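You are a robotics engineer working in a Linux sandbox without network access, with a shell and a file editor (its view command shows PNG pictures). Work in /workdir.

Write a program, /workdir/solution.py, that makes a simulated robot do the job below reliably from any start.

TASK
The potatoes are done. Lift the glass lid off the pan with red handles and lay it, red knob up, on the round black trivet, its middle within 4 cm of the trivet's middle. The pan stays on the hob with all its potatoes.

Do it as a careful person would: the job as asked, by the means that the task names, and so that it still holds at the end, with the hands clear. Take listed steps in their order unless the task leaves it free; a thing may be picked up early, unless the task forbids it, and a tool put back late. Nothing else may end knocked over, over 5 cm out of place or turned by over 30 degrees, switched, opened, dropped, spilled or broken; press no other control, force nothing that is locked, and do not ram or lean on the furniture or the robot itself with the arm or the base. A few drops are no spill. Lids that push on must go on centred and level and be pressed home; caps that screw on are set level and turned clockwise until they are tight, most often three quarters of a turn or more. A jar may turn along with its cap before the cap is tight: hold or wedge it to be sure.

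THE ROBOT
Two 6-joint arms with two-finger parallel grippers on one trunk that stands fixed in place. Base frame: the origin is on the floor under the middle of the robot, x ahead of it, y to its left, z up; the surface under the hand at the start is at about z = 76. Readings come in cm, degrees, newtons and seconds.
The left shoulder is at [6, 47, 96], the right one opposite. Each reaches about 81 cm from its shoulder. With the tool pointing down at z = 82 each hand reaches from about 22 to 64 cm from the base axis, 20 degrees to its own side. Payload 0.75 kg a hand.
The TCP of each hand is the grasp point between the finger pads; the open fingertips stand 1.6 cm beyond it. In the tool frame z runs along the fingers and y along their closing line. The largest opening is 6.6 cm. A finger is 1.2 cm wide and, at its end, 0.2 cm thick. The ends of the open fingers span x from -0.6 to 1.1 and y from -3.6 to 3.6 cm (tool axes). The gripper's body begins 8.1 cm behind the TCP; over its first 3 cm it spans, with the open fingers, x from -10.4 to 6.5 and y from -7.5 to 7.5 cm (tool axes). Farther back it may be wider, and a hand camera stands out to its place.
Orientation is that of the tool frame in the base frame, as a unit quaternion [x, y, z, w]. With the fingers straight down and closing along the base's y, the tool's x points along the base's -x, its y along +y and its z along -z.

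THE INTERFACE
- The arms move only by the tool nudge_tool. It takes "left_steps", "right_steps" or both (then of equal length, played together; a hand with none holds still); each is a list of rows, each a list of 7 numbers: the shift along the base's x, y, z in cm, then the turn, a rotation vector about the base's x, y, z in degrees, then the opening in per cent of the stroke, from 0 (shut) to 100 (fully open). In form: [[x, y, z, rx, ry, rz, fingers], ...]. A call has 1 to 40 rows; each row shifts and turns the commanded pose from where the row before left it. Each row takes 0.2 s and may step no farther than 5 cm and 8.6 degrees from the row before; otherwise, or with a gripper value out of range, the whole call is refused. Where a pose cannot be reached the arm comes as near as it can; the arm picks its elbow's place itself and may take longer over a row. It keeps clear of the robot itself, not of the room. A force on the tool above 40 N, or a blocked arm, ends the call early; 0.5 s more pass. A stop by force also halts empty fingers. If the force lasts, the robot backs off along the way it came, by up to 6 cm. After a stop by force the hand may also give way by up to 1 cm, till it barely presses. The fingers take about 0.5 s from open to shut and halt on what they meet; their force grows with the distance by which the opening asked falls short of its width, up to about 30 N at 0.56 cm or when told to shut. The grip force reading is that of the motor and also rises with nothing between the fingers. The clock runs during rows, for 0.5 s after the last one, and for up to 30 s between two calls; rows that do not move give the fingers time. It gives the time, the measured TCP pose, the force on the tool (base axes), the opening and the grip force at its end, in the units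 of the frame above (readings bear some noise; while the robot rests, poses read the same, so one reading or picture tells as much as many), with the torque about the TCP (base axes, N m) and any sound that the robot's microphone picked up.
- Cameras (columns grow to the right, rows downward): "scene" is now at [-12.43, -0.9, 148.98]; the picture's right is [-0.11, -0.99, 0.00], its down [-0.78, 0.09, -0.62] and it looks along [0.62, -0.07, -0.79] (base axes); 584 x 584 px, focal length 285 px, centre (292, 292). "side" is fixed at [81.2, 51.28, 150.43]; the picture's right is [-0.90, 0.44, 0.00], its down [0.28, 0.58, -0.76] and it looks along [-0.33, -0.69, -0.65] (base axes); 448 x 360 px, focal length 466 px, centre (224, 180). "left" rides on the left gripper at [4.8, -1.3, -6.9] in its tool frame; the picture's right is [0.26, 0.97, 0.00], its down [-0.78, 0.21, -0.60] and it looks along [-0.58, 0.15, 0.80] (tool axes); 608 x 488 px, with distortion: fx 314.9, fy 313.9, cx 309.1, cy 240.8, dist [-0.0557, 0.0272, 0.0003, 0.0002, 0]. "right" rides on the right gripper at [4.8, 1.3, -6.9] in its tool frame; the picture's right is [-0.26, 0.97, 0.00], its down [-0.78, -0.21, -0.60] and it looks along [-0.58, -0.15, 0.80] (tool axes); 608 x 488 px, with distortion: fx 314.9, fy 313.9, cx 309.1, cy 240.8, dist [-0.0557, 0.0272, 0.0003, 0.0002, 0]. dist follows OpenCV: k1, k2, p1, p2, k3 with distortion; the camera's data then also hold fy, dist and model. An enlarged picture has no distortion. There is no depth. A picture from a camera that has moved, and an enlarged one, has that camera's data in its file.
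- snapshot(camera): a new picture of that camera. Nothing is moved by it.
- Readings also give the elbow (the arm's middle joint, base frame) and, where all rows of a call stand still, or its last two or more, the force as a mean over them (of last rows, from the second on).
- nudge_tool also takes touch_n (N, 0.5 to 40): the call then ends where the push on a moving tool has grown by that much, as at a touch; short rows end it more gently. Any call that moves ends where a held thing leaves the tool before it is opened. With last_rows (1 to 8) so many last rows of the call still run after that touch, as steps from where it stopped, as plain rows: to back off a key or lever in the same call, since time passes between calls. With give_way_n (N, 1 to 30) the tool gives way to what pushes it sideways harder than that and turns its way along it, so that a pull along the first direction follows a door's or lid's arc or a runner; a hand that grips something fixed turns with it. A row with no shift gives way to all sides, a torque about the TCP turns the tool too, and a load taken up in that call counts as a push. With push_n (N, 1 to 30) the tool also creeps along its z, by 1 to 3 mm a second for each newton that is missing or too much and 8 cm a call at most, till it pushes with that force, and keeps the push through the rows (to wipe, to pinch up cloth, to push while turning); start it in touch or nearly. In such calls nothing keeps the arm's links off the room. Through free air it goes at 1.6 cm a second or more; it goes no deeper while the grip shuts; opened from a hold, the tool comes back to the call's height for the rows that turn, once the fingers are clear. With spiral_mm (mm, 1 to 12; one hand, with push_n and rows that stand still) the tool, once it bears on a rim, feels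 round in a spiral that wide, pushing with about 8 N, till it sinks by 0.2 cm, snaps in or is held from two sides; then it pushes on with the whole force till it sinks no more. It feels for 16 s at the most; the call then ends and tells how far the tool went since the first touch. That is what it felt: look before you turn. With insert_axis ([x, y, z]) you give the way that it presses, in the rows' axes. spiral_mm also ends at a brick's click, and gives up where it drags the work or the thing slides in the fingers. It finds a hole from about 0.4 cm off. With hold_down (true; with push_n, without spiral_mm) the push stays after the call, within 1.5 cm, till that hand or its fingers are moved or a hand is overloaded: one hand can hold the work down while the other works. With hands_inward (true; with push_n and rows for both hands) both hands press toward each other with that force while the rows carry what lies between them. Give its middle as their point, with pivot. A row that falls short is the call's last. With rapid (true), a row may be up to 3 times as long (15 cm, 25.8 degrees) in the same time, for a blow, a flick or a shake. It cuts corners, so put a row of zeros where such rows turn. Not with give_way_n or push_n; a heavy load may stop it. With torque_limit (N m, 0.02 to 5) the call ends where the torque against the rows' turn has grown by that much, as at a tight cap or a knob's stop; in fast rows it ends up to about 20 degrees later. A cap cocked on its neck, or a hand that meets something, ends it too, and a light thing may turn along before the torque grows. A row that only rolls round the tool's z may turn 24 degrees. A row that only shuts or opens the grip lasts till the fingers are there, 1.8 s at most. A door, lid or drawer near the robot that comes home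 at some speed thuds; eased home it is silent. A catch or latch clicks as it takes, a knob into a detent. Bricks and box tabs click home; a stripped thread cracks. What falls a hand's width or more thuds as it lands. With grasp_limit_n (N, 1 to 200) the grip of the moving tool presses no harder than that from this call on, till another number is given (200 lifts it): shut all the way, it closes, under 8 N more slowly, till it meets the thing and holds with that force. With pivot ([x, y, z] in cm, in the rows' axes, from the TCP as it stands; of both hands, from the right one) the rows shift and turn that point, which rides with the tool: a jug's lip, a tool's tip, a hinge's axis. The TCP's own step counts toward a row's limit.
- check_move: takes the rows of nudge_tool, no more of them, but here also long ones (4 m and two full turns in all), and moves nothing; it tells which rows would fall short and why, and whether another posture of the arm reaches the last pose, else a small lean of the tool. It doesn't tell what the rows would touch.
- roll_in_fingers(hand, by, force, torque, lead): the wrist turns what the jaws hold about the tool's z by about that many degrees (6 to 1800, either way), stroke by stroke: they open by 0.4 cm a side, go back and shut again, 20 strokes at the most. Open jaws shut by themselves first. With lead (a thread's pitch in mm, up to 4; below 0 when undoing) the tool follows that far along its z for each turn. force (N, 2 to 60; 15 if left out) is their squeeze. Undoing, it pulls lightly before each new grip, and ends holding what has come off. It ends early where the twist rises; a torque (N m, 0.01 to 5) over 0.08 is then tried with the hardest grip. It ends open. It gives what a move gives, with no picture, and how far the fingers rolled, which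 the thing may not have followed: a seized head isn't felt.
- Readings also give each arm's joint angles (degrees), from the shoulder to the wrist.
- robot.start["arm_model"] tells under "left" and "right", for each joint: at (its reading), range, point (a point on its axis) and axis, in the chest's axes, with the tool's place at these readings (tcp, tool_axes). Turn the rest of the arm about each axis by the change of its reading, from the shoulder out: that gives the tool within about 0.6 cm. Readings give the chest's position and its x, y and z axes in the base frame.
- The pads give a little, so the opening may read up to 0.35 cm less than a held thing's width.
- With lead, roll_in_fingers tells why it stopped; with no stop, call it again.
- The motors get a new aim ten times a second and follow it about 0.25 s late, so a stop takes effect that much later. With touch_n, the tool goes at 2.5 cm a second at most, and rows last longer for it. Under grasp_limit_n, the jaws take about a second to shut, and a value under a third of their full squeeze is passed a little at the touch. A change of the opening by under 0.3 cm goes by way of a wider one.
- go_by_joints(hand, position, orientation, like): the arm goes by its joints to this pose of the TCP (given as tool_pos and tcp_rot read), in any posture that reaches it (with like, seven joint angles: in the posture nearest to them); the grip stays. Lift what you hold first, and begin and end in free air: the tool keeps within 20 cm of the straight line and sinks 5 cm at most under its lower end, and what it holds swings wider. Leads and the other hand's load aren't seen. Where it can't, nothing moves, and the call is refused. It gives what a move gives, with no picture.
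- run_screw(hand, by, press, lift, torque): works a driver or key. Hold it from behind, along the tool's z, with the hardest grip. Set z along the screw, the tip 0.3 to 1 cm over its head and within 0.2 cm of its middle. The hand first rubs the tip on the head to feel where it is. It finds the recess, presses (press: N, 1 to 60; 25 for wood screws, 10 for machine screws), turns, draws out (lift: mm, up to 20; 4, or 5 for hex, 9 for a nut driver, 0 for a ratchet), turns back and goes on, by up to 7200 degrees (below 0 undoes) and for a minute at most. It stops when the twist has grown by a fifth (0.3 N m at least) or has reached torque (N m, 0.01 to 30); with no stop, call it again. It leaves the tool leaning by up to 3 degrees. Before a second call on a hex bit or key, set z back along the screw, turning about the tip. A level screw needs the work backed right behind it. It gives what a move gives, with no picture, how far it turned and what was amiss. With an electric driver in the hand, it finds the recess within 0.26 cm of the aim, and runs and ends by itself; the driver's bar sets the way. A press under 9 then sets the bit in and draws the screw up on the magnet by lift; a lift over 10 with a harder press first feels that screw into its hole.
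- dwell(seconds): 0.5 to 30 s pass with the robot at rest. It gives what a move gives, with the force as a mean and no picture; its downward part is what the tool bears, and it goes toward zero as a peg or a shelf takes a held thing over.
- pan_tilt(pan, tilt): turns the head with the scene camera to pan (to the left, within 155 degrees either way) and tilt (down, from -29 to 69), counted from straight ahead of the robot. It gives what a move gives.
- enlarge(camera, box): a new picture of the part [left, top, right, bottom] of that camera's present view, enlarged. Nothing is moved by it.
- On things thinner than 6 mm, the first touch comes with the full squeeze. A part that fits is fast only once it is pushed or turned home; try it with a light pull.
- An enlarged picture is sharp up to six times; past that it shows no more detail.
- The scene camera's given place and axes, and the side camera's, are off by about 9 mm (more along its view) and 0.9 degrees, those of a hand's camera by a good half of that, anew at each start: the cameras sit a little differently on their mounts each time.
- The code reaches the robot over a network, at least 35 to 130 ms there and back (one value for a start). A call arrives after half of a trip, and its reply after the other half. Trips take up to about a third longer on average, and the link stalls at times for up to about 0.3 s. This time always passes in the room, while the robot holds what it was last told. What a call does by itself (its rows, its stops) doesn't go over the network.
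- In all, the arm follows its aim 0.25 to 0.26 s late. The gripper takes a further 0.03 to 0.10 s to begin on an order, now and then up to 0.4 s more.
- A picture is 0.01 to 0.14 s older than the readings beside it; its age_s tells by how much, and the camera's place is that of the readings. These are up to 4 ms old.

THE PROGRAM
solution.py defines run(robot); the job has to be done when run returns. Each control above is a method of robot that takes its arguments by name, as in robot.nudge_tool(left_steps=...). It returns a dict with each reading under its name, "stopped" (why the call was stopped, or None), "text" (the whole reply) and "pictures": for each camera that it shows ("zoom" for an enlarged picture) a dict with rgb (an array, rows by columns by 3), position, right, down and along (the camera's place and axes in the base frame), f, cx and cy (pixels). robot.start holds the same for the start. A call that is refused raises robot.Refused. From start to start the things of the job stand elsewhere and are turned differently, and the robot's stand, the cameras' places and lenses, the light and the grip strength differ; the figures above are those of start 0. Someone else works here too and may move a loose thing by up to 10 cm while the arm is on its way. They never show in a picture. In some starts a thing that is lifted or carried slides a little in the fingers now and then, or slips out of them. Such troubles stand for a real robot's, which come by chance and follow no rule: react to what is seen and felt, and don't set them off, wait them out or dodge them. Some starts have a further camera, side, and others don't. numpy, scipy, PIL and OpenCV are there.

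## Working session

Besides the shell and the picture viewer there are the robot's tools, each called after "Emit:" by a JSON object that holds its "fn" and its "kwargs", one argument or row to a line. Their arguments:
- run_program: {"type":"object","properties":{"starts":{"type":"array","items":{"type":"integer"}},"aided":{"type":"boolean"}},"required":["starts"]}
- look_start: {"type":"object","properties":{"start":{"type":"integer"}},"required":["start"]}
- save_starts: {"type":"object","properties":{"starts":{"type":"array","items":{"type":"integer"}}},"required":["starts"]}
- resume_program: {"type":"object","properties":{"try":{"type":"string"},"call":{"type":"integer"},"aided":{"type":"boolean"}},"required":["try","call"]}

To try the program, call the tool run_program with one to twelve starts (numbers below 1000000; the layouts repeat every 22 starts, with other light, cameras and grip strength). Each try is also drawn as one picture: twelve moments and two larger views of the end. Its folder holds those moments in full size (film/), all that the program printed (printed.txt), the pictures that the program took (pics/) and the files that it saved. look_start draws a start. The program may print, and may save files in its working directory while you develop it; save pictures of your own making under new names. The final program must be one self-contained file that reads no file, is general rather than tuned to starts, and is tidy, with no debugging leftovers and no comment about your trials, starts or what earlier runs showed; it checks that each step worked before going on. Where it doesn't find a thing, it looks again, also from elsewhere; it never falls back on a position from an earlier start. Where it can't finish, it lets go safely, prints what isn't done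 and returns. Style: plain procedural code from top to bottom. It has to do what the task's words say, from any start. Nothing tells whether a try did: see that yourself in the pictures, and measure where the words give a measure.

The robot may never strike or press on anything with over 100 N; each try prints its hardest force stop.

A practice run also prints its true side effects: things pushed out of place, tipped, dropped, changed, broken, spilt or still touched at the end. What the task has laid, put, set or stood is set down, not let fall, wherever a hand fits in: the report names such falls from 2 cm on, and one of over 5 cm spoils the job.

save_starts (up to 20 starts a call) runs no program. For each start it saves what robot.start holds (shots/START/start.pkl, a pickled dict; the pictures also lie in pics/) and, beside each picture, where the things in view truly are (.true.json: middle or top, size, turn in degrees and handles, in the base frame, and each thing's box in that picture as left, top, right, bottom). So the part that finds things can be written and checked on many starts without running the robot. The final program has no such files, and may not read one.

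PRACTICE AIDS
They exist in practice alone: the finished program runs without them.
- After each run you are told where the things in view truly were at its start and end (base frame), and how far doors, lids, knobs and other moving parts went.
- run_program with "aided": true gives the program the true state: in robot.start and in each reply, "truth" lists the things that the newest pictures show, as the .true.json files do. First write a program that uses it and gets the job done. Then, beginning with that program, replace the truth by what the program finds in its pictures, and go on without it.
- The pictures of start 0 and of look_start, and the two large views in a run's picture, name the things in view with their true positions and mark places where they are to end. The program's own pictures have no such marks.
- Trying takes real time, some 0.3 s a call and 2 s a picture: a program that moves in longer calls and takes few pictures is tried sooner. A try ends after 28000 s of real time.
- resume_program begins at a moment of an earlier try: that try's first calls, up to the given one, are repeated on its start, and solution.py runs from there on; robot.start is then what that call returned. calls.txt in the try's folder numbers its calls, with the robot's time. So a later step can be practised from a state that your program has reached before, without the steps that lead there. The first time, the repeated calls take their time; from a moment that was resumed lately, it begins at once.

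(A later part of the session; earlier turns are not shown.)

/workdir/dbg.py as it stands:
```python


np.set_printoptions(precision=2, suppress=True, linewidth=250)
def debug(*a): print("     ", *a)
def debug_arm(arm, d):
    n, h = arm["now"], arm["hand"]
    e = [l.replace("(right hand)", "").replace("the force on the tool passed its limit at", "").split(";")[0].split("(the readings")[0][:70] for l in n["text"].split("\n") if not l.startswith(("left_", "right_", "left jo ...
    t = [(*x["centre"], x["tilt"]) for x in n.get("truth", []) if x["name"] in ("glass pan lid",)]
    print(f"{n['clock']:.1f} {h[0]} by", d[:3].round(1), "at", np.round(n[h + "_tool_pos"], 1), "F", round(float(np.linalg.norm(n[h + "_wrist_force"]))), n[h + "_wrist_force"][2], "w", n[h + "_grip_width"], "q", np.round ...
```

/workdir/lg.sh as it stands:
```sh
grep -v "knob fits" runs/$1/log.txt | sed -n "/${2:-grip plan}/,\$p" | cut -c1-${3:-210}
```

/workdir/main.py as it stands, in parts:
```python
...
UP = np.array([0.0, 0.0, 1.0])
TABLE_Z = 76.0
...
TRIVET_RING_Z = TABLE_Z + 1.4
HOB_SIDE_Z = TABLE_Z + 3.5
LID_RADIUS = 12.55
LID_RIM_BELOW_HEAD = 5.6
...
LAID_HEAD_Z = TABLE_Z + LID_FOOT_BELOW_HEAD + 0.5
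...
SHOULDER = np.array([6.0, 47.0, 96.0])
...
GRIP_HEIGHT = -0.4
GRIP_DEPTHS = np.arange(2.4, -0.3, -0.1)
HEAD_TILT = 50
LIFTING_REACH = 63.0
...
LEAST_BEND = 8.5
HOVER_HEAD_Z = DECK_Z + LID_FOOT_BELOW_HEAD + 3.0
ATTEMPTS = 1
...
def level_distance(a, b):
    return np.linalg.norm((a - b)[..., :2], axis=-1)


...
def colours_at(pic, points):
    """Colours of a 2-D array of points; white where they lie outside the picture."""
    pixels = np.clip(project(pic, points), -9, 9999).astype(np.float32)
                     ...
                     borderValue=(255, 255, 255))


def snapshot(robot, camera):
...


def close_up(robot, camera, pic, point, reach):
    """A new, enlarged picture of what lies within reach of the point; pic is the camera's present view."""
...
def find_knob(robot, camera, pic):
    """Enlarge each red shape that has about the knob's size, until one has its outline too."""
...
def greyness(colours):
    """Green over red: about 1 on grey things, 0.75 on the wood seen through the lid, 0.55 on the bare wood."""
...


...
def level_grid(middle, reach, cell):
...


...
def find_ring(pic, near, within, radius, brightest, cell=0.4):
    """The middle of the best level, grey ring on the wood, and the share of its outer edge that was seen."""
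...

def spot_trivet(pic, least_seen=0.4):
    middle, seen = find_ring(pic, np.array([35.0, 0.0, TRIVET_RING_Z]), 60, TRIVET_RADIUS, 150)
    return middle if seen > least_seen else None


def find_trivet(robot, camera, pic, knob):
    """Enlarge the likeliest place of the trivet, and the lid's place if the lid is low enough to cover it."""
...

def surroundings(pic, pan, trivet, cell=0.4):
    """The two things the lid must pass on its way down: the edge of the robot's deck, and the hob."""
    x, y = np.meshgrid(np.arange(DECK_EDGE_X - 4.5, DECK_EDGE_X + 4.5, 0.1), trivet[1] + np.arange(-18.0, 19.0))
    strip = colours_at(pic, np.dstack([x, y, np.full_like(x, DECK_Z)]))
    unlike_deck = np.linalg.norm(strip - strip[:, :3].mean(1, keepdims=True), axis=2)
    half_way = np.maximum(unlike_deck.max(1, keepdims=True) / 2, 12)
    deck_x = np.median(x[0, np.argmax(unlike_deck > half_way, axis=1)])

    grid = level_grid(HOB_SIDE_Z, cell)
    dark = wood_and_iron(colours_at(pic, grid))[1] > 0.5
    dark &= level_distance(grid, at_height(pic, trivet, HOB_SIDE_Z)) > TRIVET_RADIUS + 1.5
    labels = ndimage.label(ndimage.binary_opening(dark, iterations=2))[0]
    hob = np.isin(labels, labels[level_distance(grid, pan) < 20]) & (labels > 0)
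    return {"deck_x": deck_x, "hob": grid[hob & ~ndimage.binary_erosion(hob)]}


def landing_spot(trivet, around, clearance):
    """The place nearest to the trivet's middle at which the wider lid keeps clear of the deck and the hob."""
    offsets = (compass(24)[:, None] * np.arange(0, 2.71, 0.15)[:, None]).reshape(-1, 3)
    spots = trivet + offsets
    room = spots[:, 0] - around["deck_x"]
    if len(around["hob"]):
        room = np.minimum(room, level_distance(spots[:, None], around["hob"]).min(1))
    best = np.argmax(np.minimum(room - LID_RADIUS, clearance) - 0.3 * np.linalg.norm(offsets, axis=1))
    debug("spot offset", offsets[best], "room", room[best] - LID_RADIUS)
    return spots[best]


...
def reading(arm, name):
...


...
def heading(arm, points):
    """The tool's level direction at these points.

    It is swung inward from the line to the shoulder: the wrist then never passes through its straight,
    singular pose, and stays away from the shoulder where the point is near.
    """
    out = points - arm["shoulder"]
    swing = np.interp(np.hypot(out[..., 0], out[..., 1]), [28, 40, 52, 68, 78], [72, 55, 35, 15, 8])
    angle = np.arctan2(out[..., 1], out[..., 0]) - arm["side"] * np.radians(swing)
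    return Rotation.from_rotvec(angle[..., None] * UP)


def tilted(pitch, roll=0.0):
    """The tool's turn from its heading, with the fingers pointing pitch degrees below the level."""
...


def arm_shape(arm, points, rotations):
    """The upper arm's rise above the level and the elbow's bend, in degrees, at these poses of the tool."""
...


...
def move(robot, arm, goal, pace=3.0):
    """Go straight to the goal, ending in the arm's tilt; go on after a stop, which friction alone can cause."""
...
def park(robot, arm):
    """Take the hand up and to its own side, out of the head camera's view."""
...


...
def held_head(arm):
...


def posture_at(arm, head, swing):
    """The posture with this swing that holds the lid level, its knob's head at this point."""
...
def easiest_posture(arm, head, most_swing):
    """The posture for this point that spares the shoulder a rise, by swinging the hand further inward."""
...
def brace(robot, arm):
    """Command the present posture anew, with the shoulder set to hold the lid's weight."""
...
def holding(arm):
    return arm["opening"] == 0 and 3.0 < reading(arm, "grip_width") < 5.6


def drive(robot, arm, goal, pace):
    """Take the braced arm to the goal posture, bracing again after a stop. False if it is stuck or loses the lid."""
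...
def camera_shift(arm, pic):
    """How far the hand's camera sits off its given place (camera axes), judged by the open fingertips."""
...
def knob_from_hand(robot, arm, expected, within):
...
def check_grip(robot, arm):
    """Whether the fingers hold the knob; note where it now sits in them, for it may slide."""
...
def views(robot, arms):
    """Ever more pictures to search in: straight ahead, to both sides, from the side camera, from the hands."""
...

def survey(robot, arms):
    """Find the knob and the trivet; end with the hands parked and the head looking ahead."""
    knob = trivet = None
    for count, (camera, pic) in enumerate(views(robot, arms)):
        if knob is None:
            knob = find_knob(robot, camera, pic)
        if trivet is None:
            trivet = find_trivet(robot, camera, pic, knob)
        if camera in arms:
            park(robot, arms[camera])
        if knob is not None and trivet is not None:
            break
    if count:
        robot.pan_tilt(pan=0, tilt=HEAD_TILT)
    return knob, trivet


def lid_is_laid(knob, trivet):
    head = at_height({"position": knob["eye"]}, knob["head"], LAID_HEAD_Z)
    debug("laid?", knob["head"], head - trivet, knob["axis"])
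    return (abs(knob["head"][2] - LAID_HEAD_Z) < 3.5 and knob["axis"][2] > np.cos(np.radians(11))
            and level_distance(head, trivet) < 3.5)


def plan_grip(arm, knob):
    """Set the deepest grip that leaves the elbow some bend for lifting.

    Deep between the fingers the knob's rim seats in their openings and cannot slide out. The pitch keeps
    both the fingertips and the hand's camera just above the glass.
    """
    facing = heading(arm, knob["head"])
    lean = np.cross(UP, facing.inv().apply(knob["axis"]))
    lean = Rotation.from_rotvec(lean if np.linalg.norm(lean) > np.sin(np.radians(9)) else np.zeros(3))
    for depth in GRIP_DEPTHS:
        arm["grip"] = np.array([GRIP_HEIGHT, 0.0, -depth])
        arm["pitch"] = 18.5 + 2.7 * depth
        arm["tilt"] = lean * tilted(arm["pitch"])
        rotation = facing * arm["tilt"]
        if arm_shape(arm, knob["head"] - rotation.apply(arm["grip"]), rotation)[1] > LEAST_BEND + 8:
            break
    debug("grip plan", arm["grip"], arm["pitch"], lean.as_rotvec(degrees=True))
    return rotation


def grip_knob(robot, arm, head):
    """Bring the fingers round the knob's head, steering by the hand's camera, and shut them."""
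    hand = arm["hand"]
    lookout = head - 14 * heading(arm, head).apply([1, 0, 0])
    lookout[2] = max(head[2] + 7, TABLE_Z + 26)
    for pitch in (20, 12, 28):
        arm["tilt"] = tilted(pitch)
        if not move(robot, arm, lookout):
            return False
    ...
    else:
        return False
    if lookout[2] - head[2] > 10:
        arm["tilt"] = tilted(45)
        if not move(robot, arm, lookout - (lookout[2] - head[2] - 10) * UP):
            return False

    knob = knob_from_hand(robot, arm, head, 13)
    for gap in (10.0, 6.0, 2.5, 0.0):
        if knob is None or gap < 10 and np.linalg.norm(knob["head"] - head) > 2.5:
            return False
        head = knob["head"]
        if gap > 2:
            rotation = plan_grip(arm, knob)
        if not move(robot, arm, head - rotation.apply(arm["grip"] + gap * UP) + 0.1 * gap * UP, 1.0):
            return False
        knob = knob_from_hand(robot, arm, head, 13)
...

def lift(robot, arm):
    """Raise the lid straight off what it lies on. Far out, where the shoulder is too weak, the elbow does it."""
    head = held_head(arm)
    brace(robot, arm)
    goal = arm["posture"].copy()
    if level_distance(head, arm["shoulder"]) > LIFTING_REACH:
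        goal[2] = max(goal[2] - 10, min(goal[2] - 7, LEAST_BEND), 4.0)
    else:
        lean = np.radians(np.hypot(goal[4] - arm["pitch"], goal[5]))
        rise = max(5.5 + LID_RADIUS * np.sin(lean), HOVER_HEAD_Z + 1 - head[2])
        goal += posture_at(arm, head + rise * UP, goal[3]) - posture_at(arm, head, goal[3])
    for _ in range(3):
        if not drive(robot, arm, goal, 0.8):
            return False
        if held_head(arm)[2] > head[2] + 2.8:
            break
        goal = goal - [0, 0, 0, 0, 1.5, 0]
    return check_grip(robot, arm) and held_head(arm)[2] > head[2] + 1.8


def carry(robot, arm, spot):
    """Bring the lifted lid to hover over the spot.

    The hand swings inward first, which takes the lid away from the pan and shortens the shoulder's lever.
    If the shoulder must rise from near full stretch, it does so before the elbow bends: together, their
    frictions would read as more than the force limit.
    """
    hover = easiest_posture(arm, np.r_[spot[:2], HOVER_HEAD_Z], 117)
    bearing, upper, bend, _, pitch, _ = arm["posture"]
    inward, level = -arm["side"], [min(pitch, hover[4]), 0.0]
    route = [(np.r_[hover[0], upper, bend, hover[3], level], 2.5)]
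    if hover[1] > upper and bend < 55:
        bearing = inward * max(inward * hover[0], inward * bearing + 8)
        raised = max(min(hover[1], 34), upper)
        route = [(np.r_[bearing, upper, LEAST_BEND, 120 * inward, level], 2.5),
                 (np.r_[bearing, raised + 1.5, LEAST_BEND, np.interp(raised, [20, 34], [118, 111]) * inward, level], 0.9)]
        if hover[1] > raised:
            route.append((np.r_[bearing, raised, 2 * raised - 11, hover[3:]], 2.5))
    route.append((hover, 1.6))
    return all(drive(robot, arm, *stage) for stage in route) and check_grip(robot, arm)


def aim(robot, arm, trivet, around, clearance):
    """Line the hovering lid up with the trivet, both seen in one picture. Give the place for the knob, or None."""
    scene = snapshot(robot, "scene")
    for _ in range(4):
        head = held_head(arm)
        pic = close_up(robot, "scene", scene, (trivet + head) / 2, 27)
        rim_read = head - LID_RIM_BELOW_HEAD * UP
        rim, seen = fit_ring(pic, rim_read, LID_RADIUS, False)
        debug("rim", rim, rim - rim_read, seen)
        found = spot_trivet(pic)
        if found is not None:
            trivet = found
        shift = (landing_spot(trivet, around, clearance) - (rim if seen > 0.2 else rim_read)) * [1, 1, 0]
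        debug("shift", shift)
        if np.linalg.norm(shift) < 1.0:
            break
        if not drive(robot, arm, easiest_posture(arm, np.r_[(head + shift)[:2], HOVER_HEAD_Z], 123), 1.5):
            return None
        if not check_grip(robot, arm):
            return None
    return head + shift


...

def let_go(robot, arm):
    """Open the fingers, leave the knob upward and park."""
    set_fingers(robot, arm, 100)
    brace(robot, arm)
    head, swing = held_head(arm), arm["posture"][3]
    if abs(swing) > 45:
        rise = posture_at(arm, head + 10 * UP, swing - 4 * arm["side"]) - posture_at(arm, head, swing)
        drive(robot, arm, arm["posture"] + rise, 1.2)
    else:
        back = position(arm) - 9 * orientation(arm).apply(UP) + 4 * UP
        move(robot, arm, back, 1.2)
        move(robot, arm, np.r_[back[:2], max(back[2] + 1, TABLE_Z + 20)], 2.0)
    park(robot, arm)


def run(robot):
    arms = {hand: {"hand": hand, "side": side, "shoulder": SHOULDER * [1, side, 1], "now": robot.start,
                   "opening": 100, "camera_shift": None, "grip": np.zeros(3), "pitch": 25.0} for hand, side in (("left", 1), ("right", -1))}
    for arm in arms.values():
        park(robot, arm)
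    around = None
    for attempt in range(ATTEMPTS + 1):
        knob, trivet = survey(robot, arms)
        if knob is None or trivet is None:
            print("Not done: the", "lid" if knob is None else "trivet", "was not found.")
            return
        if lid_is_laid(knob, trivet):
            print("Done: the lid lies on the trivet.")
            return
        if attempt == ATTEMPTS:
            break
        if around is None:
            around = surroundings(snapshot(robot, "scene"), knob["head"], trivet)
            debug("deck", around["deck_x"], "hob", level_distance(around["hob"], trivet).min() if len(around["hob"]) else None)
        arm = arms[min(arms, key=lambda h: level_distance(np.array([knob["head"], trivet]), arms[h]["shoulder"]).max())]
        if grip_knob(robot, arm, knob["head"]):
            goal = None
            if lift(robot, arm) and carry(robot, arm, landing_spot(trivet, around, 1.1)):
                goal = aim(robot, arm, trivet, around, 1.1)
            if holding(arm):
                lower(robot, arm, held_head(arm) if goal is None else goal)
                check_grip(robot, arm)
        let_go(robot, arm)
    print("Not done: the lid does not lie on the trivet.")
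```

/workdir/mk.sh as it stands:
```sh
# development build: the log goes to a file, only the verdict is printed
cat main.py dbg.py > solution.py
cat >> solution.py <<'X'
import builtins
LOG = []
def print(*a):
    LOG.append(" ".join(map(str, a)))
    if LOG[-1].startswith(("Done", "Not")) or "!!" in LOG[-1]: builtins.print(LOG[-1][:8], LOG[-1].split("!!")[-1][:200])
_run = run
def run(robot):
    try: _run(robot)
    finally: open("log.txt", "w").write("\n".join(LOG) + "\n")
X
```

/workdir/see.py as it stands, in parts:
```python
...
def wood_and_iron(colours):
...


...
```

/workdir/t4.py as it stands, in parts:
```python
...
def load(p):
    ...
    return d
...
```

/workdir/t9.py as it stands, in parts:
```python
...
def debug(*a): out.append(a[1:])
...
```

```bash
cd /workdir; cp main.py main_v4.py; python - <<'E'
s=open('main.py').read()
def rep(a,b):
    global s
    assert s.count(a)==1,(s.count(a),a)
    s=s.replace(a,b)
def block(start,end,new):
    global s
    i=s.index(start); j=s.index(end,i)
    s=s[:i]+new+s[j:]
rep("def spot_trivet(pic, least_seen=0.4):","def spot_trivet(pic, least_seen=0.35):")
rep("""    grid = level_grid(HOB_SIDE_Z, cell)
    dark = wood_and_iron(colours_at(pic, grid))[1] > 0.5
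""","""    grid = level_grid(np.r_[pan[:2], HOB_SIDE_Z], 50, cell)
    colours = colours_at(pic, grid)
    dark = (greyness(colours) > 0.8) & (colours[..., 1] < 150) & (grid[..., 0] > deck_x + 4)
""")
rep("np.arange(0, 2.71, 0.15)","np.arange(0, 3.8, 0.15)")
rep("[28, 40, 52, 68, 78], [72, 55, 35, 15, 8]","[28, 40, 52, 68, 72, 77], [72, 55, 35, 15, 12, 2]")
rep("3.0 < reading(arm, \"grip_width\") < 5.6","1.5 < reading(arm, \"grip_width\") < 5.6")
block("    facing = heading(arm, knob[\"head\"])\n","    debug(\"grip plan\"",'''    for depth in GRIP_DEPTHS:
        facing = heading(arm, knob["head"] + depth * heading(arm, knob["head"]).apply([1, 0, 0]))
        lean = np.cross(UP, facing.inv().apply(knob["axis"]))
        lean = Rotation.from_rotvec(lean * (np.linalg.norm(lean) > np.sin(np.radians(9))))
        arm["grip"] = np.array([GRIP_HEIGHT, 0.0, -depth])
        arm["pitch"] = 18.5 + 2.7 * depth
        arm["tilt"] = lean * tilted(arm["pitch"])
        rotation = facing * arm["tilt"]
        if arm_shape(arm, knob["head"] - rotation.apply(arm["grip"]), rotation)[1] > LEAST_BEND + 11:
            break
''')
block("def grip_knob(robot, arm, head):","    for gap in (10.0",'''def sight_knob(robot, arm, head):
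    """Look at the knob from a safe distance with the hand's camera, whose true place is measured first."""
    lookout = head - 14 * heading(arm, head).apply([1, 0, 0])
    lookout[2] = max(head[2] + 7, TABLE_Z + 26)
    for pitch in np.degrees(np.arctan2(lookout[2] - head[2], 14)) + np.array([2, -8, 12]):
        arm["tilt"] = tilted(pitch)
        if not move(robot, arm, lookout):
            return None
        if arm["camera_shift"] is None:
            arm["camera_shift"] = camera_shift(arm, snapshot(robot, arm["hand"]))
        knob = None if arm["camera_shift"] is None else knob_from_hand(robot, arm, head, 13)
        if knob:
            return knob
    return None


def grip_knob(robot, arm, head):
    """Bring the fingers round the knob's head, steering by the hand's camera, and shut them."""
    knob = sight_knob(robot, arm, head)
''')
block("def lift(robot, arm):","def carry(",'''def lift(robot, arm):
    """Raise the lid straight off what it lies on. Far out, where the shoulder is too weak, the elbow does it."""
    head = held_head(arm)
    brace(robot, arm)
    goal = arm["posture"].copy()
    if level_distance(head, arm["shoulder"]) > LIFTING_REACH:
        goal[2] = max(goal[2] - 12, min(goal[2] - 7, LEAST_BEND - 0.5), 5.0)
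    else:
        lean = np.radians(np.hypot(goal[4] - arm["pitch"], goal[5]))
        rise = max(5.5 + LID_RADIUS * np.sin(lean), HOVER_HEAD_Z + 1 - head[2])
        goal += posture_at(arm, head + rise * UP, goal[3]) - posture_at(arm, head, goal[3])
    if not drive(robot, arm, goal, 0.8):
        return False
    if held_head(arm)[2] < head[2] + 2.8:
        stroke = np.clip(goal[2] - 5.0, 0, 3)
        if not drive(robot, arm, goal - [0, 0, stroke, 0, stroke, 0], 0.8):
            return False
    return check_grip(robot, arm) and held_head(arm)[2] > head[2] + 1.3


''')
block("def aim(robot, arm, trivet, around, clearance):","def let_go(",'''def sight_rim(robot, arm, site, height):
    """The middle of the held lid's rim, as seen in one picture with the trivet, whose place is noted anew."""
    reckoned = np.r_[held_head(arm)[:2], height]
    pic = close_up(robot, "scene", site["view"], (site["trivet"] + reckoned) / 2, 27)
    trivet = spot_trivet(pic, 0.45)
    if trivet is not None:
        site["trivet"] = trivet
    rim, seen = find_ring(pic, reckoned, 7, LID_RADIUS, 256)
    debug("rim", rim, "reckoned", rim - reckoned, round(seen, 2), "trivet", site["trivet"], trivet is not None)
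    if seen > 0.25:
        site["rim_offset"] = rim - reckoned
    return reckoned + site["rim_offset"]


def aim(robot, arm, site, clearance):
    """Line the hovering lid up with the trivet. Give the place for the knob, or None."""
    for _ in range(4):
        head = held_head(arm)
        rim = sight_rim(robot, arm, site, head[2] - LID_RIM_BELOW_HEAD)
        shift = (landing_spot(site, clearance) - rim) * [1, 1, 0]
        debug("shift", shift)
        if np.linalg.norm(shift) < 1.0:
            break
        if not (hover(robot, arm, head + shift) and check_grip(robot, arm)):
            return None
    return head + shift


def hover(robot, arm, place):
    return drive(robot, arm, easiest_posture(arm, np.r_[place[:2], HOVER_HEAD_Z], 123), 1.5)


def lower(robot, arm, goal):
    """Lower the lid over the goal till it bears."""
    height, swing = held_head(arm)[2], arm["posture"][3]
    target, lag = goal.copy(), None
    while height > LAID_HEAD_Z - 5:
        step = 2.5 if held_head(arm)[2] > LAID_HEAD_Z + 4.5 else 0.7
        height -= step
        swing += 0.5 * step * arm["side"]
        if not drive(robot, arm, posture_at(arm, np.r_[target[:2], height], swing), 1.0):
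            break
        head = held_head(arm)
        lag = min(head[2] - height, 0.5 if lag is None else lag + 0.1)
        debug("lower", head, "off", (head - goal)[:2], "lag", round(head[2] - height, 2))
        if head[2] - height > lag + 0.75 or reading(arm, "wrist_force")[2] > 14:
            break
        target += 0.6 * (goal - head)


def lay(robot, arm, site):
    """Set the hovering lid down on the trivet; raise and shift it again while it lands high or off the middle."""
    clearance = 1.3
    goal = aim(robot, arm, site, clearance)
    for tries_left in (3, 2, 1, 0):
        if goal is None:
            return False
        lower(robot, arm, goal)
        if not check_grip(robot, arm) or not tries_left:
            break
        head = held_head(arm)
        if head[2] > LAID_HEAD_Z + 3:
            clearance += 0.7
            goal = aim(robot, arm, site, clearance) if hover(robot, arm, head) else None
            continue
        rim = sight_rim(robot, arm, site, TRIVET_RING_Z)
        spot = landing_spot(site, 0.5)
        miss = level_distance(rim, site["trivet"])
        gain = miss - level_distance(spot, site["trivet"])
        debug("miss", round(miss, 2), "gain", round(gain, 2))
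        if miss < 2.2 or gain < (0.4 if miss > 3.0 else 1.0):
            break
        goal = head + (spot - rim) * [1, 1, 0]
        swing = arm["posture"][3] - 2 * arm["side"]
        if not all(drive(robot, arm, posture_at(arm, p + 2.5 * UP, swing), 1.0) for p in (head, goal)):
            return False
    return True


''')
block("def surroundings(","    x, y = np.meshgrid(np.arange(DECK",'''def map_site(pic, pan, trivet, cell=0.4):
    """The trivet and the two things that the lid must pass on its way down: the robot's deck and the hob."""
''')
rep("""    return {"deck_x": deck_x, "hob": grid[hob & ~ndimage.binary_erosion(hob)]}""",
"""    return {"view": pic, "trivet": trivet, "deck_x": deck_x, "hob": grid[hob & ~ndimage.binary_erosion(hob)],
            "rim_offset": np.zeros(3)}""")
rep("def landing_spot(trivet, around, clearance):","def landing_spot(site, clearance):")
rep("""    spots = trivet + offsets
    room = spots[:, 0] - around["deck_x"]
    if len(around["hob"]):
        room = np.minimum(room, level_distance(spots[:, None], around["hob"]).min(1))""",
"""    spots = site["trivet"] + offsets
    room = spots[:, 0] - site["deck_x"]
    if len(site["hob"]):
        room = np.minimum(room, level_distance(spots[:, None], site["hob"]).min(1))""")
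rep("level_distance(head, trivet) < 3.5)","level_distance(head, trivet) < 3.7)")
rep("    hover = easiest_posture(arm, np.r_[spot[:2], HOVER_HEAD_Z], 117)","    end = easiest_posture(arm, np.r_[spot[:2], HOVER_HEAD_Z], 117)")
i=s.index("def carry("); j=s.index("def sight_rim(")
s=s[:i]+s[i:j].replace("hover[","end[").replace("(hover, 1.6)","(end, 1.6)")+s[j:]
s=s[:s.index("def run(robot):")]+'''def run(robot):
    arms = {}
    for hand, side in (("left", 1), ("right", -1)):
        arms[hand] = {"hand": hand, "side": side, "shoulder": SHOULDER * [1, side, 1], "now": robot.start,
                      "opening": 100, "camera_shift": None, "grip": np.zeros(3), "pitch": 25.0}
        park(robot, arms[hand])
    site = None
    for attempt in range(ATTEMPTS + 1):
        knob, trivet = survey(robot, arms, site)
        if knob is None or trivet is None:
            print("Not done: the", "lid" if knob is None else "trivet", "was not found.")
            return
        if lid_is_laid(knob, trivet):
            print("Done: the lid lies on the trivet.")
            return
        if attempt == ATTEMPTS:
            break
        site = site or map_site(snapshot(robot, "scene"), knob["head"], trivet)
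        site["trivet"] = trivet
        debug("deck", site["deck_x"], "hob", level_distance(site["hob"], trivet).min() if len(site["hob"]) else None)
        arm = min(arms.values(), key=lambda a: level_distance(np.array([knob["head"], trivet]), a["shoulder"]).max())
        if grip_knob(robot, arm, knob["head"]):
            laid = lift(robot, arm) and carry(robot, arm, landing_spot(site, 1.3)) and lay(robot, arm, site)
            if not laid and holding(arm):
                lower(robot, arm, held_head(arm))
        let_go(robot, arm)
    print("Not done: the lid does not lie on the trivet.")
'''
block("def survey(robot, arms):","def lid_is_laid(",'''def survey(robot, arms, site):
    """Find the knob and the trivet; end with the hands parked and the head looking ahead."""
    knob = trivet = None
    for count, (camera, pic) in enumerate(views(robot, arms)):
        if knob is None:
            knob = find_knob(robot, camera, pic)
        if trivet is None:
            trivet = find_trivet(robot, camera, pic, knob)
        if trivet is None and site and knob and level_distance(knob["head"], site["trivet"]) < 8:
            # The lid hides the trivet, which was seen there as the lid came down.
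            trivet = site["trivet"]
        if camera in arms:
            park(robot, arms[camera])
        if knob is not None and trivet is not None:
            break
    if count:
        robot.pan_tilt(pan=0, tilt=HEAD_TILT)
    return knob, trivet


''')
open('main.py','w').write(s)
E
cat > t10.py <<'E'
exec(open('t4.py').read().split("if __name__")[0])
import pickle
for n in range(22):
    pic=load(f'shots/{n}/pics/000_scene.png'); T=json.load(open(f'shots/{n}/pics/000_scene.true.json'))
    T=T if isinstance(T,list) else T.get('things',T)
    if n==0: print(T)
    d={t['name']:t for t in T}
    tr=np.r_[[v for k,v in d.items() if 'trivet' in k][0].get('centre')[:2],77.4]; lid=np.array(d['glass pan lid']['centre'])
    s=map_site(pic,lid,tr); print(n,tr[:2],lid[:2],round(s['deck_x'],1),len(s['hob']),round(level_distance(s['hob'],tr).min(),1), landing_spot(s,1.3)-tr)
E
python t10.py; sh mk.sh
```

```text
[{'name': 'glass pan lid', 'centre': [69.7, -9.7, 93.0], 'size': [25.1, 25.1, 7.2], 'yaw': -90.0, 'tilt': 0, 'foot_top_z': [89.5, 96.6], 'handles': [[69.7, -9.7, 95.7]], 'box': [258, 190, 330, 235]}, {'name': 'trivet', 'centre': [29.5, -0.1, 76.9], 'size': [18.0, 18.0, 1.8], 'yaw': -97.0, 'tilt': 0, 'foot_top_z': [76.0, 77.8], 'box': [244, 309, 307, 365]}, {'name': 'hob power key', 'centre': [51.3, -19.3, 82.2], 'handles': [[51.3, -19.3, 82.3]], 'moves': 'slides', 'axis': [0.0, 0.0, -1.0], 'now': -0.0, 'shut_open': [0.0, 0.2]}, {'name': 'more heat key', 'centre': [51.4, -11.0, 82.2], 'handles': [[51.4, -11.0, 82.3]], 'moves': 'slides', 'axis': [0.0, 0.0, -1.0], 'now': -0.0, 'shut_open': [0.0, 0.2]}, {'name': 'less heat key', 'centre': [51.5, 0.0, 82.2], 'handles': [[51.5, 0.0, 82.3]], 'moves': 'slides', 'axis': [0.0, 0.0, -1.0], 'now': -0.0, 'shut_open': [0.0, 0.2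]}, {'name': 'induction hob', 'centre': [65.0, -9.9, 79.1], 'size': [27.9, 35.6, 6.2], 'yaw': -90.0, 'tilt': 0, 'foot_top_z': [76.0, 82.2], 'box': [257, 215, 346, 286]}, {'name': 'two-handled pan', 'centre': [69.7, -9.7, 86.2], 'size': [40.7, 24.7, 8.0], 'yaw': -107.0, 'tilt': 0, 'foot_top_z': [82.2, 90.2], 'handles': [[63.9, -28.0, 89.2], [75.5, 8.7, 89.2]], 'box': [238, 201, 354, 249]}, {'name': 'teaspoon', 'centre': [65.5, -39.0, 76.7], 'size': [14.0, 2.9, 1.4], 'yaw': -6.0, 'tilt': 0, 'foot_top_z': [76.0, 77.4], 'handles': [[63.6, -38.8, 76.7]], 'box': [371, 231, 379, 258]}, {'name': 'clear water bottle', 'centre': [77.2, -32.2, 88.1], 'size': [7.0, 7.0, 24.3], 'yaw': -90.0, 'tilt': 0, 'foot_top_z': [76.0, 100.3], 'box': [348, 165, 366, 224]}]
0 [29.5 -0.1] [69.7 -9.7] 17.0 1097 17.0 [1.35 0.   0.  ]
1 [29.5  5.9] [69.7 -4.7] 17.8 1923 20.7 [2.25 0.   0.  ]
2 [ 31.7 -16.7] [69.7 -4.7] 17.2 1258 12.6 [-0.85 -0.85  0.  ]
3 [29.5  6.2] [69.7 -9.7] 18.3 706 18.9 [2.7 0.  0. ]
4 [ 32.5 -10.6] [74.7 -9.7] 18.5 1405 22.0 [0. 0. 0.]
5 [30.1 -9.5] [ 69.7 -14.7] 18.9 969 20.8 [2.7 0.  0. ]
6 [34.  -6.2] [69.7 -4.7] 17.1 1824 13.7 [-0.15  0.    0.  ]
7 [30.7 -2.8] [69.7 -4.7] 17.7 1908 17.0 [0.9 0.  0. ]
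8 [ 34.1 -15.5] [69.7 -9.7] 17.0 1662 13.2 [-0.6  0.   0. ]
9 [31.2 10.8] [69.7 -4.7] 16.2 731 15.4 [0. 0. 0.]
10 [28.3  1.5] [69.7 -9.7] 19.9 2028 22.2 [3.75 0.   0.  ]
11 [ 30.7 -12.1] [69.7 -9.7] 17.6 1314 17.4 [0.75 0.   0.  ]
12 [ 39.4 -20.6] [ 74.7 -14.7] 18.8 1243 11.9 [-0.98 -1.69  0.  ]
13 [40.5  6.4] [59.7 46. ] 17.6 1060 21.6 [0. 0. 0.]
14 [ 28.2 -29. ] [ 69.7 -14.7] 17.5 1423 19.7 [3.15 0.   0.  ]
15 [29.4 -6.3] [69.7 -9.7] 17.1 1286 19.6 [1.65 0.   0.  ]
16 [ 29.8 -14.3] [69.7 -9.7] 19.6 1298 17.7 [3.75 0.   0.  ]
17 [34.5 -5. ] [ 69.7 -14.7] 18.6 1672 16.4 [0. 0. 0.]
18 [30.4 -6.2] [69.7 -9.7] 17.9 2565 19.5 [1.35 0.   0.  ]
19 [ 28.7 -10.3] [ 69.7 -14.7] 17.0 1703 19.8 [2.25 0.   0.  ]
20 [ 28.6 -20.7] [69.7 -9.7] 19.1 1841 22.7 [3.75 0.   0.  ]
21 [29.2  1.4] [69.7 -9.7] 18.8 1193 19.7 [3.45 0.   0.  ]
```

Emit:
{"fn": "run_program", "kwargs": {
  "starts": [1,4,12,13,14,20],
  "aided": true
}}

```text
start 1: the program ran to its end; ended at 80 s after 43 calls; force stops 7, the hardest at 40 N; side effects: none; picture: runs/034_start1/film.png
truly, at the start (base frame, cm): glass pan lid middle [69.7, -4.7, 93.0], turned -90.0 degrees; trivet middle [29.5, 5.9, 76.9], turned 54.0 degrees; less heat key middle [51.5, 5.0, 82.2], slid to -0.0 (shut 0.0, open 0.2); more heat key middle [51.4, -6.0, 82.2], slid to -0.0 (shut 0.0, open 0.2); hob power key middle [51.3, -14.3, 82.2], slid to -0.0 (shut 0.0, open 0.2)
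truly, at the end (base frame, cm): glass pan lid middle [70.2, -4.4, 93.4], turned -91.0 degrees; trivet middle [29.5, 5.9, 76.9], turned 54.0 degrees; skimmer middle [51.5, -51.0, 76.9], turned 88.0 degrees; serving plate middle [60.0, 58.9, 77.2], turned -90.0 degrees; spoon middle [54.0, -82.5, 76.9], turned 86.0 degrees
truly, parts that move: less heat key slides from 0 (shut) to 2 (open) mm: -0 at the start, -0 to -0 on the way, -0 at the end; more heat key slides from 0 (shut) to 2 (open) mm: -0 at the start, -0 to -0 on the way, -0 at the end; hob power key slides from 0 (shut) to 2 (open) mm: -0 at the start, -0 to -0 on the way, -0 at the end
37.3 r b  ['stopped in row 16 :  40 N ']
40.5 r b  ['stopped in row 9 :  40 N ']
43.8 r b  ['stopped in row 10 :  40 N ']
46.8 r b  ['stopped in row 9 :  40 N ']
50.6 r b  ['stopped in row 12 :  40 N ']
54.1 r b  ['stopped in row 10 :  40 N ']
64.2 r b  ['stopped in row 8 :  40 N ']
Not done Not done: the lid does not lie on the trivet.

start 4: the program ran to its end; ended at 90 s after 51 calls; force stops 0; side effects: none; picture: runs/034_start4/film.png
truly, at the start (base frame, cm): glass pan lid middle [74.7, -9.7, 93.0], turned -90.0 degrees; trivet middle [32.5, -10.6, 76.9], turned -3.0 degrees; less heat key middle [56.5, 0.0, 82.2], slid to -0.0 (shut 0.0, open 0.2); hob power key middle [56.3, -19.3, 82.2], slid to -0.0 (shut 0.0, open 0.2); skimmer middle [56.5, -56.0, 76.9], turned 88.0 degrees; more heat key middle [56.4, -11.0, 82.2], slid to -0.0 (shut 0.0, open 0.2); teaspoon middle [70.5, -39.0, 76.7], turned -6.0 degrees; right table drawer middle [44.9, -60.0, 66.1], slid to 0.0 (shut 0.0, open 32.0); sauce bowl middle [76.0, -52.5, 79.4], turned -90.0 degrees; clear water bottle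 middle [82.2, -32.2, 88.1], turned -90.0 degrees; induction hob middle [70.0, -9.9, 79.1], turned -90.0 degrees; two-handled pan middle [74.8, -9.7, 86.2], turned -107.0 degrees
truly, at the end (base frame, cm): glass pan lid middle [33.0, -10.8, 79.7], turned 18.0 degrees; trivet middle [32.5, -10.6, 76.9], turned -3.0 degrees; skimmer middle [56.5, -56.0, 76.9], turned 88.0 degrees; right table drawer middle [44.9, -60.0, 66.1], slid to 0.0 (shut 0.0, open 32.0); serving plate middle [65.0, 59.1, 77.2], turned -90.0 degrees
truly, parts that move: less heat key slides from 0 (shut) to 2 (open) mm: -0 at the start, -0 to -0 on the way, -0 at the end; hob power key slides from 0 (shut) to 2 (open) mm: -0 at the start, -0 to -0 on the way, -0 at the end; more heat key slides from 0 (shut) to 2 (open) mm: -0 at the start, -0 to -0 on the way, -0 at the end; right table drawer slides from 0 (shut) to 320 (open) mm: 0 at the start, 0 to 0 on the way, 0 at the end
Done: th Done: the lid lies on the trivet.

start 12: the program ran to its end; ended at 91 s after 52 calls; force stops 0; side effects: none; picture: runs/034_start12/film.png
truly, at the start (base frame, cm): glass pan lid middle [74.7, -14.7, 93.0], turned -90.0 degrees; trivet middle [39.4, -20.6, 76.9], turned -74.0 degrees; less heat key middle [56.5, -5.0, 82.2], slid to -0.0 (shut 0.0, open 0.2); more heat key middle [56.4, -16.0, 82.2], slid to -0.0 (shut 0.0, open 0.2); hob power key middle [56.3, -24.3, 82.2], slid to -0.0 (shut 0.0, open 0.2); skimmer middle [56.5, -61.0, 76.9], turned 88.0 degrees
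truly, at the end (base frame, cm): glass pan lid middle [39.2, -20.5, 79.7], turned 14.0 degrees; trivet middle [39.4, -20.6, 76.9], turned -74.0 degrees; skimmer middle [56.5, -61.0, 76.9], turned 88.0 degrees; right table drawer middle [44.9, -65.0, 66.1], slid to 0.0 (shut 0.0, open 32.0)
truly, parts that move: less heat key slides from 0 (shut) to 2 (open) mm: -0 at the start, -0 to -0 on the way, -0 at the end; more heat key slides from 0 (shut) to 2 (open) mm: -0 at the start, -0 to -0 on the way, -0 at the end; hob power key slides from 0 (shut) to 2 (open) mm: -0 at the start, -0 to -0 on the way, -0 at the end; right table drawer slides from 0 (shut) to 320 (open) mm: 0 at the start, 0 to 0 on the way, 0 at the end; dial turns from 0 (shut) to 355 (open) degrees: 0 at the start, 0 to 0 on the way, 0 at the end
Done: th Done: the lid lies on the trivet.

start 13: the program ran to its end; ended at 31 s after 24 calls; force stops 0; side effects: none; picture: runs/034_start13/film.png
truly, at the start (base frame, cm): glass pan lid middle [59.7, 46.0, 93.0], turned -45.0 degrees; trivet middle [40.5, 6.4, 76.9], turned 6.0 degrees; dial middle [31.0, 85.2, 80.8], turned to 0.0 degrees (shut 0.0, open 355.0); kitchen timer middle [31.0, 85.2, 77.7], turned -33.0 degrees; onion middle [39.0, 95.3, 79.9], turned -5.0 degrees; serving plate middle [9.0, 82.9, 77.2], turned -45.0 degrees; garlic bulb middle [46.8, 92.5, 78.6], turned -35.0 degrees; potato bowl middle [23.1, 106.3, 79.5], turned -45.0 degrees; spare potato middle [20.5, 106.4, 78.1], turned 15.0 degrees; spare potato middle [24.4, 107.5, 78.2], turned -45.0 degrees; less heat key middle [39.9, 39.9, 82.2], slid to -0.0 (shut 0.0, open 0.2); two-handled pan middle [59.7, 46.0, 86.2], turned -62.0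 degrees
truly, at the end (base frame, cm): glass pan lid middle [59.7, 46.0, 93.0], turned -45.0 degrees; trivet middle [40.5, 6.4, 76.9], turned 6.0 degrees; less heat key middle [39.9, 39.9, 82.2], slid to -0.0 (shut 0.0, open 0.2); two-handled pan middle [59.7, 46.0, 86.2], turned -62.0 degrees; dial middle [31.0, 85.2, 80.8], turned to 0.0 degrees (shut 0.0, open 355.0); more heat key middle [47.7, 32.1, 82.2], slid to -0.0 (shut 0.0, open 0.2); induction hob middle [56.5, 42.5, 79.1], turned -45.0 degrees; kitchen timer middle [31.0, 85.2, 77.7], turned -33.0 degrees
truly, parts that move: dial turns from 0 (shut) to 355 (open) degrees: 0 at the start, 0 to 0 on the way, 0 at the end; less heat key slides from 0 (shut) to 2 (open) mm: -0 at the start, -0 to -0 on the way, -0 at the end; more heat key slides from 0 (shut) to 2 (open) mm: -0 at the start, -0 to -0 on the way, -0 at the end; hob power key slides from 0 (shut) to 2 (open) mm: -0 at the start, -0 to -0 on the way, -0 at the end
Not done Not done: the lid does not lie on the trivet.

start 14: the program ran to its end; ended at 88 s after 54 calls; force stops 1, the hardest at 40 N; side effects: none; picture: runs/034_start14/film.png
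truly, at the start (base frame, cm): glass pan lid middle [69.7, -14.7, 93.0], turned -90.0 degrees; trivet middle [28.2, -29.0, 76.9], turned -108.0 degrees; less heat key middle [51.5, -5.0, 82.2], slid to -0.0 (shut 0.0, open 0.2); more heat key middle [51.4, -16.0, 82.2], slid to -0.0 (shut 0.0, open 0.2); hob power key middle [51.3, -24.3, 82.2], slid to -0.0 (shut 0.0, open 0.2); induction hob middle [65.0, -14.9, 79.1], turned -90.0 degrees; skimmer middle [51.5, -61.0, 76.9], turned 88.0 degrees; two-handled pan middle [69.8, -14.7, 86.2], turned -107.0 degrees
truly, at the end (base frame, cm): glass pan lid middle [31.5, -28.9, 80.5], turned -7.0 degrees; trivet middle [28.2, -29.0, 76.9], turned -108.0 degrees; skimmer middle [51.5, -61.0, 76.9], turned 88.0 degrees; serving plate middle [60.0, 45.5, 77.2], turned -90.0 degrees
truly, parts that move: less heat key slides from 0 (shut) to 2 (open) mm: -0 at the start, -0 to -0 on the way, -0 at the end; more heat key slides from 0 (shut) to 2 (open) mm: -0 at the start, -0 to -0 on the way, -0 at the end; hob power key slides from 0 (shut) to 2 (open) mm: -0 at the start, -0 to -0 on the way, -0 at the end
77.0 r b  ['stopped in row 1 :  40 N ']
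Done: th Done: the lid lies on the trivet.

start 20: the program ran to its end; ended at 108 s after 64 calls; force stops 2, the hardest at 40 N; side effects: none; picture: runs/034_start20/film.png
truly, at the start (base frame, cm): glass pan lid middle [69.7, -9.7, 93.0], turned -90.0 degrees; trivet middle [28.6, -20.7, 76.9], turned 158.0 degrees; less heat key middle [51.5, 0.0, 82.2], slid to -0.0 (shut 0.0, open 0.2); more heat key middle [51.4, -11.0, 82.2], slid to -0.0 (shut 0.0, open 0.2); hob power key middle [51.3, -19.3, 82.2], slid to -0.0 (shut 0.0, open 0.2); skimmer middle [51.5, -56.0, 76.9], turned 88.0 degrees; induction hob middle [65.0, -9.9, 79.1], turned -90.0 degrees; two-handled pan middle [69.8, -9.7, 86.2], turned -107.0 degrees
truly, at the end (base frame, cm): glass pan lid middle [30.8, -20.5, 79.9], turned 11.0 degrees; trivet middle [28.7, -20.9, 76.9], turned 158.0 degrees; skimmer middle [51.5, -56.0, 76.9], turned 88.0 degrees; serving plate middle [60.0, 50.9, 77.2], turned -90.0 degrees
truly, parts that move: less heat key slides from 0 (shut) to 2 (open) mm: -0 at the start, -0 to -0 on the way, -0 at the end; more heat key slides from 0 (shut) to 2 (open) mm: -0 at the start, -0 to -0 on the way, -0 at the end; hob power key slides from 0 (shut) to 2 (open) mm: -0 at the start, -0 to -0 on the way, -0 at the end; dial turns from 0 (shut) to 355 (open) degrees: 0 at the start, 0 to 0 on the way, 0 at the end
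41.8 r b  ['stopped in row 11 :  40 N ']
46.5 r b  ['stopped in row 17 :  40 N ']
Done: th Done: the lid lies on the trivet.
```

```bash
cd /workdir; sh lg.sh 034_start1 "grip plan" 170 | tail -45; echo; cut -c1-200 runs/034_start13/log.txt | tail -28
```

```text
      grip plan [-0.4  0.  -1.2] 21.74 [-0.  0.  0.]
20.6 r by [ 5.1  5.3 -4.1] at [63.1 -8.7 98.8] F 18 5.0 w 6.6 q [ 29  37  73  80  18 -87] (69.7, -4.7, 93.0, 0)  
      in tool [-0.19 -1.96  8.88] [-0.94 -0.   -0.35]
      grip plan [-0.4  0.  -0.9] 20.929999999999996 [-0.  0.  0.]
23.1 r by [ 3.   2.  -1.1] at [66.1 -6.8 97.6] F 19 6.2 w 6.6 q [ 30  45  62  71  15 -76] (69.7, -4.7, 93.0, 0)  
      in tool [ 0.22 -0.89  5.28] [-0.95  0.   -0.32]
      grip plan [-0.4  0.  -1. ] 21.199999999999996 [-0.  0.  0.]
26.1 r by [ 2.8  1.9 -1.7] at [69.  -4.8 95.9] F 21 4.7 w 6.6 q [ 32  54  46  27  12 -29] (69.7, -4.7, 93.0, 0)  
      in tool [ 0.09 -0.61  1.47] [-0.91  0.03 -0.42]
30.4 r by [ 2.1  0.8 -1.4] at [71.1 -3.9 94.5] F 37 -0.2 w 6.6 q [33 64 31  7 17 -7] (69.7, -4.7, 93.0, 0)  
      in tool [-0.46 -0.32 -1.07] [-0.92  0.02 -0.38]
32.4 r by [0. 0. 0.] at [71.1 -4.  94.5] F 35 0.7 w 4.6 q [33 64 30  8 17 -8] (69.7, -4.5, 93.0, 0)  
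33.2 r by [0. 0. 0.] at [71.2 -4.  94.7] F 22 -2.4 w 4.6 q [ 33  64  31   9  16 -10] (69.8, -4.5, 93.3, 1)  
37.3 r by [-0.4 -0.2  6.2] at [71.2 -3.9 95.5] F 1 -0.9 w 4.6 q [33 68 19  5 28 -6] (69.5, -4.7, 94.1, 3) !! ['stopped in row 16 :  40 N ']
      posture [32.9 11.5  8.5  2.5 24.1 -0. ] off [ 0.   3.9 -0.5 -0.1 -2.8  0. ]
38.1 r by [0. 0. 0.] at [71.4 -3.8 95.7] F 5 -2.8 w 4.6 q [33 67 20  5 26 -6] (69.6, -4.6, 94.3, 2)  
40.5 r by [-0.7 -0.4  7. ] at [71.2 -3.9 95.5] F 1 -1.4 w 4.6 q [33 68 19  6 28 -6] (69.5, -4.6, 94.2, 3) !! ['stopped in row 9 :  40 N ']
      posture [32.8 11.7  8.9  2.9 24.1  0.3] off [ 0.1  3.7 -0.9 -0.5 -2.8 -0.3]
41.3 r by [0. 0. 0.] at [71.3 -3.8 95.5] F 4 -3.6 w 4.6 q [33 68 18  6 27 -6] (69.5, -4.5, 94.0, 2)  
43.8 r by [-0.6 -0.5  6.9] at [71.1 -3.9 95.5] F 5 0.5 w 4.6 q [33 67 20  6 27 -6] (69.5, -4.6, 94.0, 2) !! ['stopped in row 10 :  40 N ']
      posture [32.8 12.4 10.3  3.1 24.1  0.3] off [ 0.1  3.  -2.3 -0.7 -2.8 -0.3]
44.6 r by [0. 0. 0.] at [71.3 -3.8 95.9] F 15 -3.2 w 4.6 q [33 67 21  6 25 -7] (69.6, -4.5, 94.1, 1)  
46.8 r by [-0.6 -0.4  7. ] at [71.2 -3.9 95.4] F 8 -0.3 w 4.6 q [33 67 20  6 26 -6] (69.5, -4.6, 93.9, 2) !! ['stopped in row 9 :  40 N ']
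      posture [32.8 12.2 10.2  2.9 23.8  0.2] off [ 0.1  3.2 -2.2 -0.5 -2.5 -0.2]
47.7 r by [0. 0. 0.] at [71.3 -3.8 95.7] F 3 -2.6 w 4.6 q [33 67 21  6 26 -6] (69.7, -4.5, 94.2, 1)  
50.6 r by [-0.7 -0.4  7. ] at [71.3 -4.  95.6] F 6 0.3 w 4.6 q [33 67 20  5 27 -5] (69.6, -4.7, 94.0, 2) !! ['stopped in row 12 :  40 N ']
      posture [32.8 12.1  9.5  2.3 23.9 -0.1] off [ 0.1  3.3 -1.5  0.1 -2.6  0.1]
51.6 r by [0. 0. 0.] at [71.4 -4.  95.7] F 8 -3.1 w 4.6 q [33 67 20  5 26 -5] (69.7, -4.7, 94.3, 1)  
54.1 r by [-0.7 -0.3  6.9] at [71.4 -4.  95.8] F 5 -0.6 w 4.6 q [33 68 18  5 28 -5] (69.7, -4.7, 94.3, 1) !! ['stopped in row 10 :  40 N ']
      posture [32.8 11.1  7.4  2.2 23.7 -0.1] off [ 0.   4.3  0.6  0.2 -2.4  0.2]
54.9 r by [0. 0. 0.] at [71.4 -3.9 95.9] F 4 -3.6 w 4.6 q [33 68 18  5 27 -5] (69.8, -4.6, 94.6, 0)  
58.8 r by [ 0.1  0.1 -0.6] at [71.7 -3.9 96.3] F 10 -0.9 w 4.6 q [33 64 28  4 16 -5] (70.3, -4.4, 94.8, 4)  
      posture [32.9 14.8 17.   1.2 18.3 -0.2] off [ 0.2 -1.9 -0.  -0.3  2.9  0.2]
      lower [71.17 -4.69 97.04] off [ 0.19 -0.08] lag 2.83
61.4 r by [0. 0. 0.] at [71.6 -4.  95.8] F 9 0.1 w 6.56 q [33 64 29  4 16 -4] (70.2, -4.4, 93.4, 2)  
62.2 r by [0. 0. 0.] at [71.6 -4.  95.7] F 6 -5.3 w 6.56 q [33 64 29  4 17 -5] (70.2, -4.4, 93.4, 2)  
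64.2 r by [-7.  -4.8  7. ] at [71.3 -4.2 94.8] F 26 -3.0 w 6.56 q [33 64 31  4 17 -5] (70.2, -4.4, 93.4, 2) !! ['stopped in row 8 :  40 N ']
70.4 r by [-6.8 -4.6  7.9] at [ 64.9  -8.4 101.8] F 23 -4.8 w 6.56 q [ 28  38  65  62  19 -67] (70.2, -4.4, 93.4, 2)  
71.6 r by [-0.4 -0.4  1.9] at [ 64.5  -8.9 103.3] F 10 -6.2 w 6.56 q [ 28  36  65  56  21 -62] (70.2, -4.4, 93.4, 2)  
77.4 r by [-32.5 -49.1   2.7] at [ 32.2 -58.4 109.1] F 14 4.4 w 6.56 q [-26 -14  99   3  95 -76] (70.2, -4.4, 93.4, 2)  
      ring 9.0 [29.26  5.69] 0.35 0.57
      ring 9.0 [29.26  5.6 ] 0.73 0.98
      laid? [69.06 -4.51 97.22] [ 62.32 -11.36   5.4 ] [-0.01 -0.01  1.  ]
Not done: the lid does not lie on the trivet.

3.0 l by [  3.6 -17.5   4.8] at [ 32.4  58.4 105.8] F 12 2.2 w 6.6 q [-24 -13 105   0  89 -72] (59.7, 46.0, 93.0, 0)  
8.2 r by [ -1.9 -47.8   5.7] at [ 31.7 -57.7 106.5] F 14 -8.3 w 6.61 q [-23 -14 104   1  91 -72] (59.7, 46.0, 93.0, 0)  
      knob fits [(array([ 39.86,  20.74, 110.41]), array([-0.08,  0.02,  1.  ]), np.float64(0.58)), (array([ 39.92,  20.75, 110.37]), array([-0.08,  0.01,  1.  ]), np.float64(0.6))]
      knob fits [(array([46.28, 32.52, 98.67]), array([0.68, 0.01, 0.74]), np.float64(0.65)), (array([60.02, 46.25, 97.03]), array([ 0.01, -0.02,  1.  ]), np.float64(1.0)), (array([59.85, 46.15, 97.16
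      ring 9.0 [41.16  7.17] 0.65 0.81
      ring 9.0 [41.04  7.04] 1.0 0.98
      laid? [60.02 46.25 97.03] [38.67 51.82  5.4 ] [ 0.01 -0.02  1.  ]
      deck 18.299999999999983 hob 21.684682986537055
15.0 l by [15.9 -4.4 -1.8] at [ 47.8  53.8 104.7] F 7 6.3 w 6.6 q [ -32    0  113   68   64 -104] (59.7, 46.0, 93.0, 0)  
      fingertip 1.0
      fingertip 0.99
      calibration [419.93 202.53 185.27 143.45] [-0.67  0.37  0.64] [ 0.23 -0.9  -0.19  0.8 ]
      knob fits [(array([ 39.34,  56.77, 103.58]), array([-0.02, -0.03,  1.  ]), 0.0)]
17.0 l by [ 0.5  0.1 -0.6] at [ 48.4  53.8 103.9] F 6 5.7 w 6.6 q [ -34    4  116   80   68 -116] (59.7, 46.0, 93.0, 0)  
      knob fits [(array([60.23, 45.38, 94.53]), array([0.07, 0.22, 0.97]), np.float64(0.28))]
19.1 l by [-0.1  0.2  0.1] at [ 48.3  53.9 102.3] F 8 -7.9 w 6.6 q [-30   3 108  56  64 -94] (59.7, 46.0, 93.0, 0)  
      knob fits [(array([ 39.87,  57.03, 102.49]), array([-0.09, -0.02,  1.  ]), 0.0)]
21.1 l by [0. 0. 0.] at [ 48.3  53.9 102.4] F 8 -6.2 w 6.6 q [-30   3 108  56  64 -94] (59.7, 46.0, 93.0, 0)  
21.9 l by [0. 0. 0.] at [ 48.2  53.8 102.7] F 16 0.7 w 6.6 q [-30   2 108  56  64 -94] (59.7, 46.0, 93.0, 0)  
25.1 l by [-1.8 -1.  11.1] at [ 46.7  53.  113.6] F 9 -8.7 w 6.6 q [-30  -3  94  50  78 -80] (59.7, 46.0, 93.0, 0)  
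      posture [ 30.   82.5  82.6 -75.   38.6  -1.1] off [ 0.1 -1.9 -0.7 -1.5  0.1 -1.9]
28.3 l by [-14.7   5.   -7.5] at [ 31.9  58.1 107.2] F 14 3.7 w 6.6 q [-24 -15 104   0  91 -74] (59.7, 46.0, 93.0, 0)  
      knob fits [(array([ 40.31,  20.9 , 110.1 ]), array([-0.08,  0.01,  1.  ]), np.float64(0.59)), (array([ 40.14,  20.84, 110.23]), array([-0.08,  0.02,  1.  ]), np.float64(0.6))]
      knob fits [(array([46.07, 32.4 , 98.87]), array([0.68, 0.01, 0.74]), np.float64(0.65)), (array([60.04, 46.28, 97.02]), array([ 0.01, -0.01,  1.  ]), np.float64(1.0)), (array([59.89, 46.18, 97.13
      ring 9.0 [41.14  7.18] 0.66 0.82
      ring 9.0 [41.04  7.04] 1.0 0.98
      laid? [60.04 46.28 97.02] [38.68 51.84  5.4 ] [ 0.01 -0.01  1.  ]
Not done: the lid does not lie on the trivet.
```

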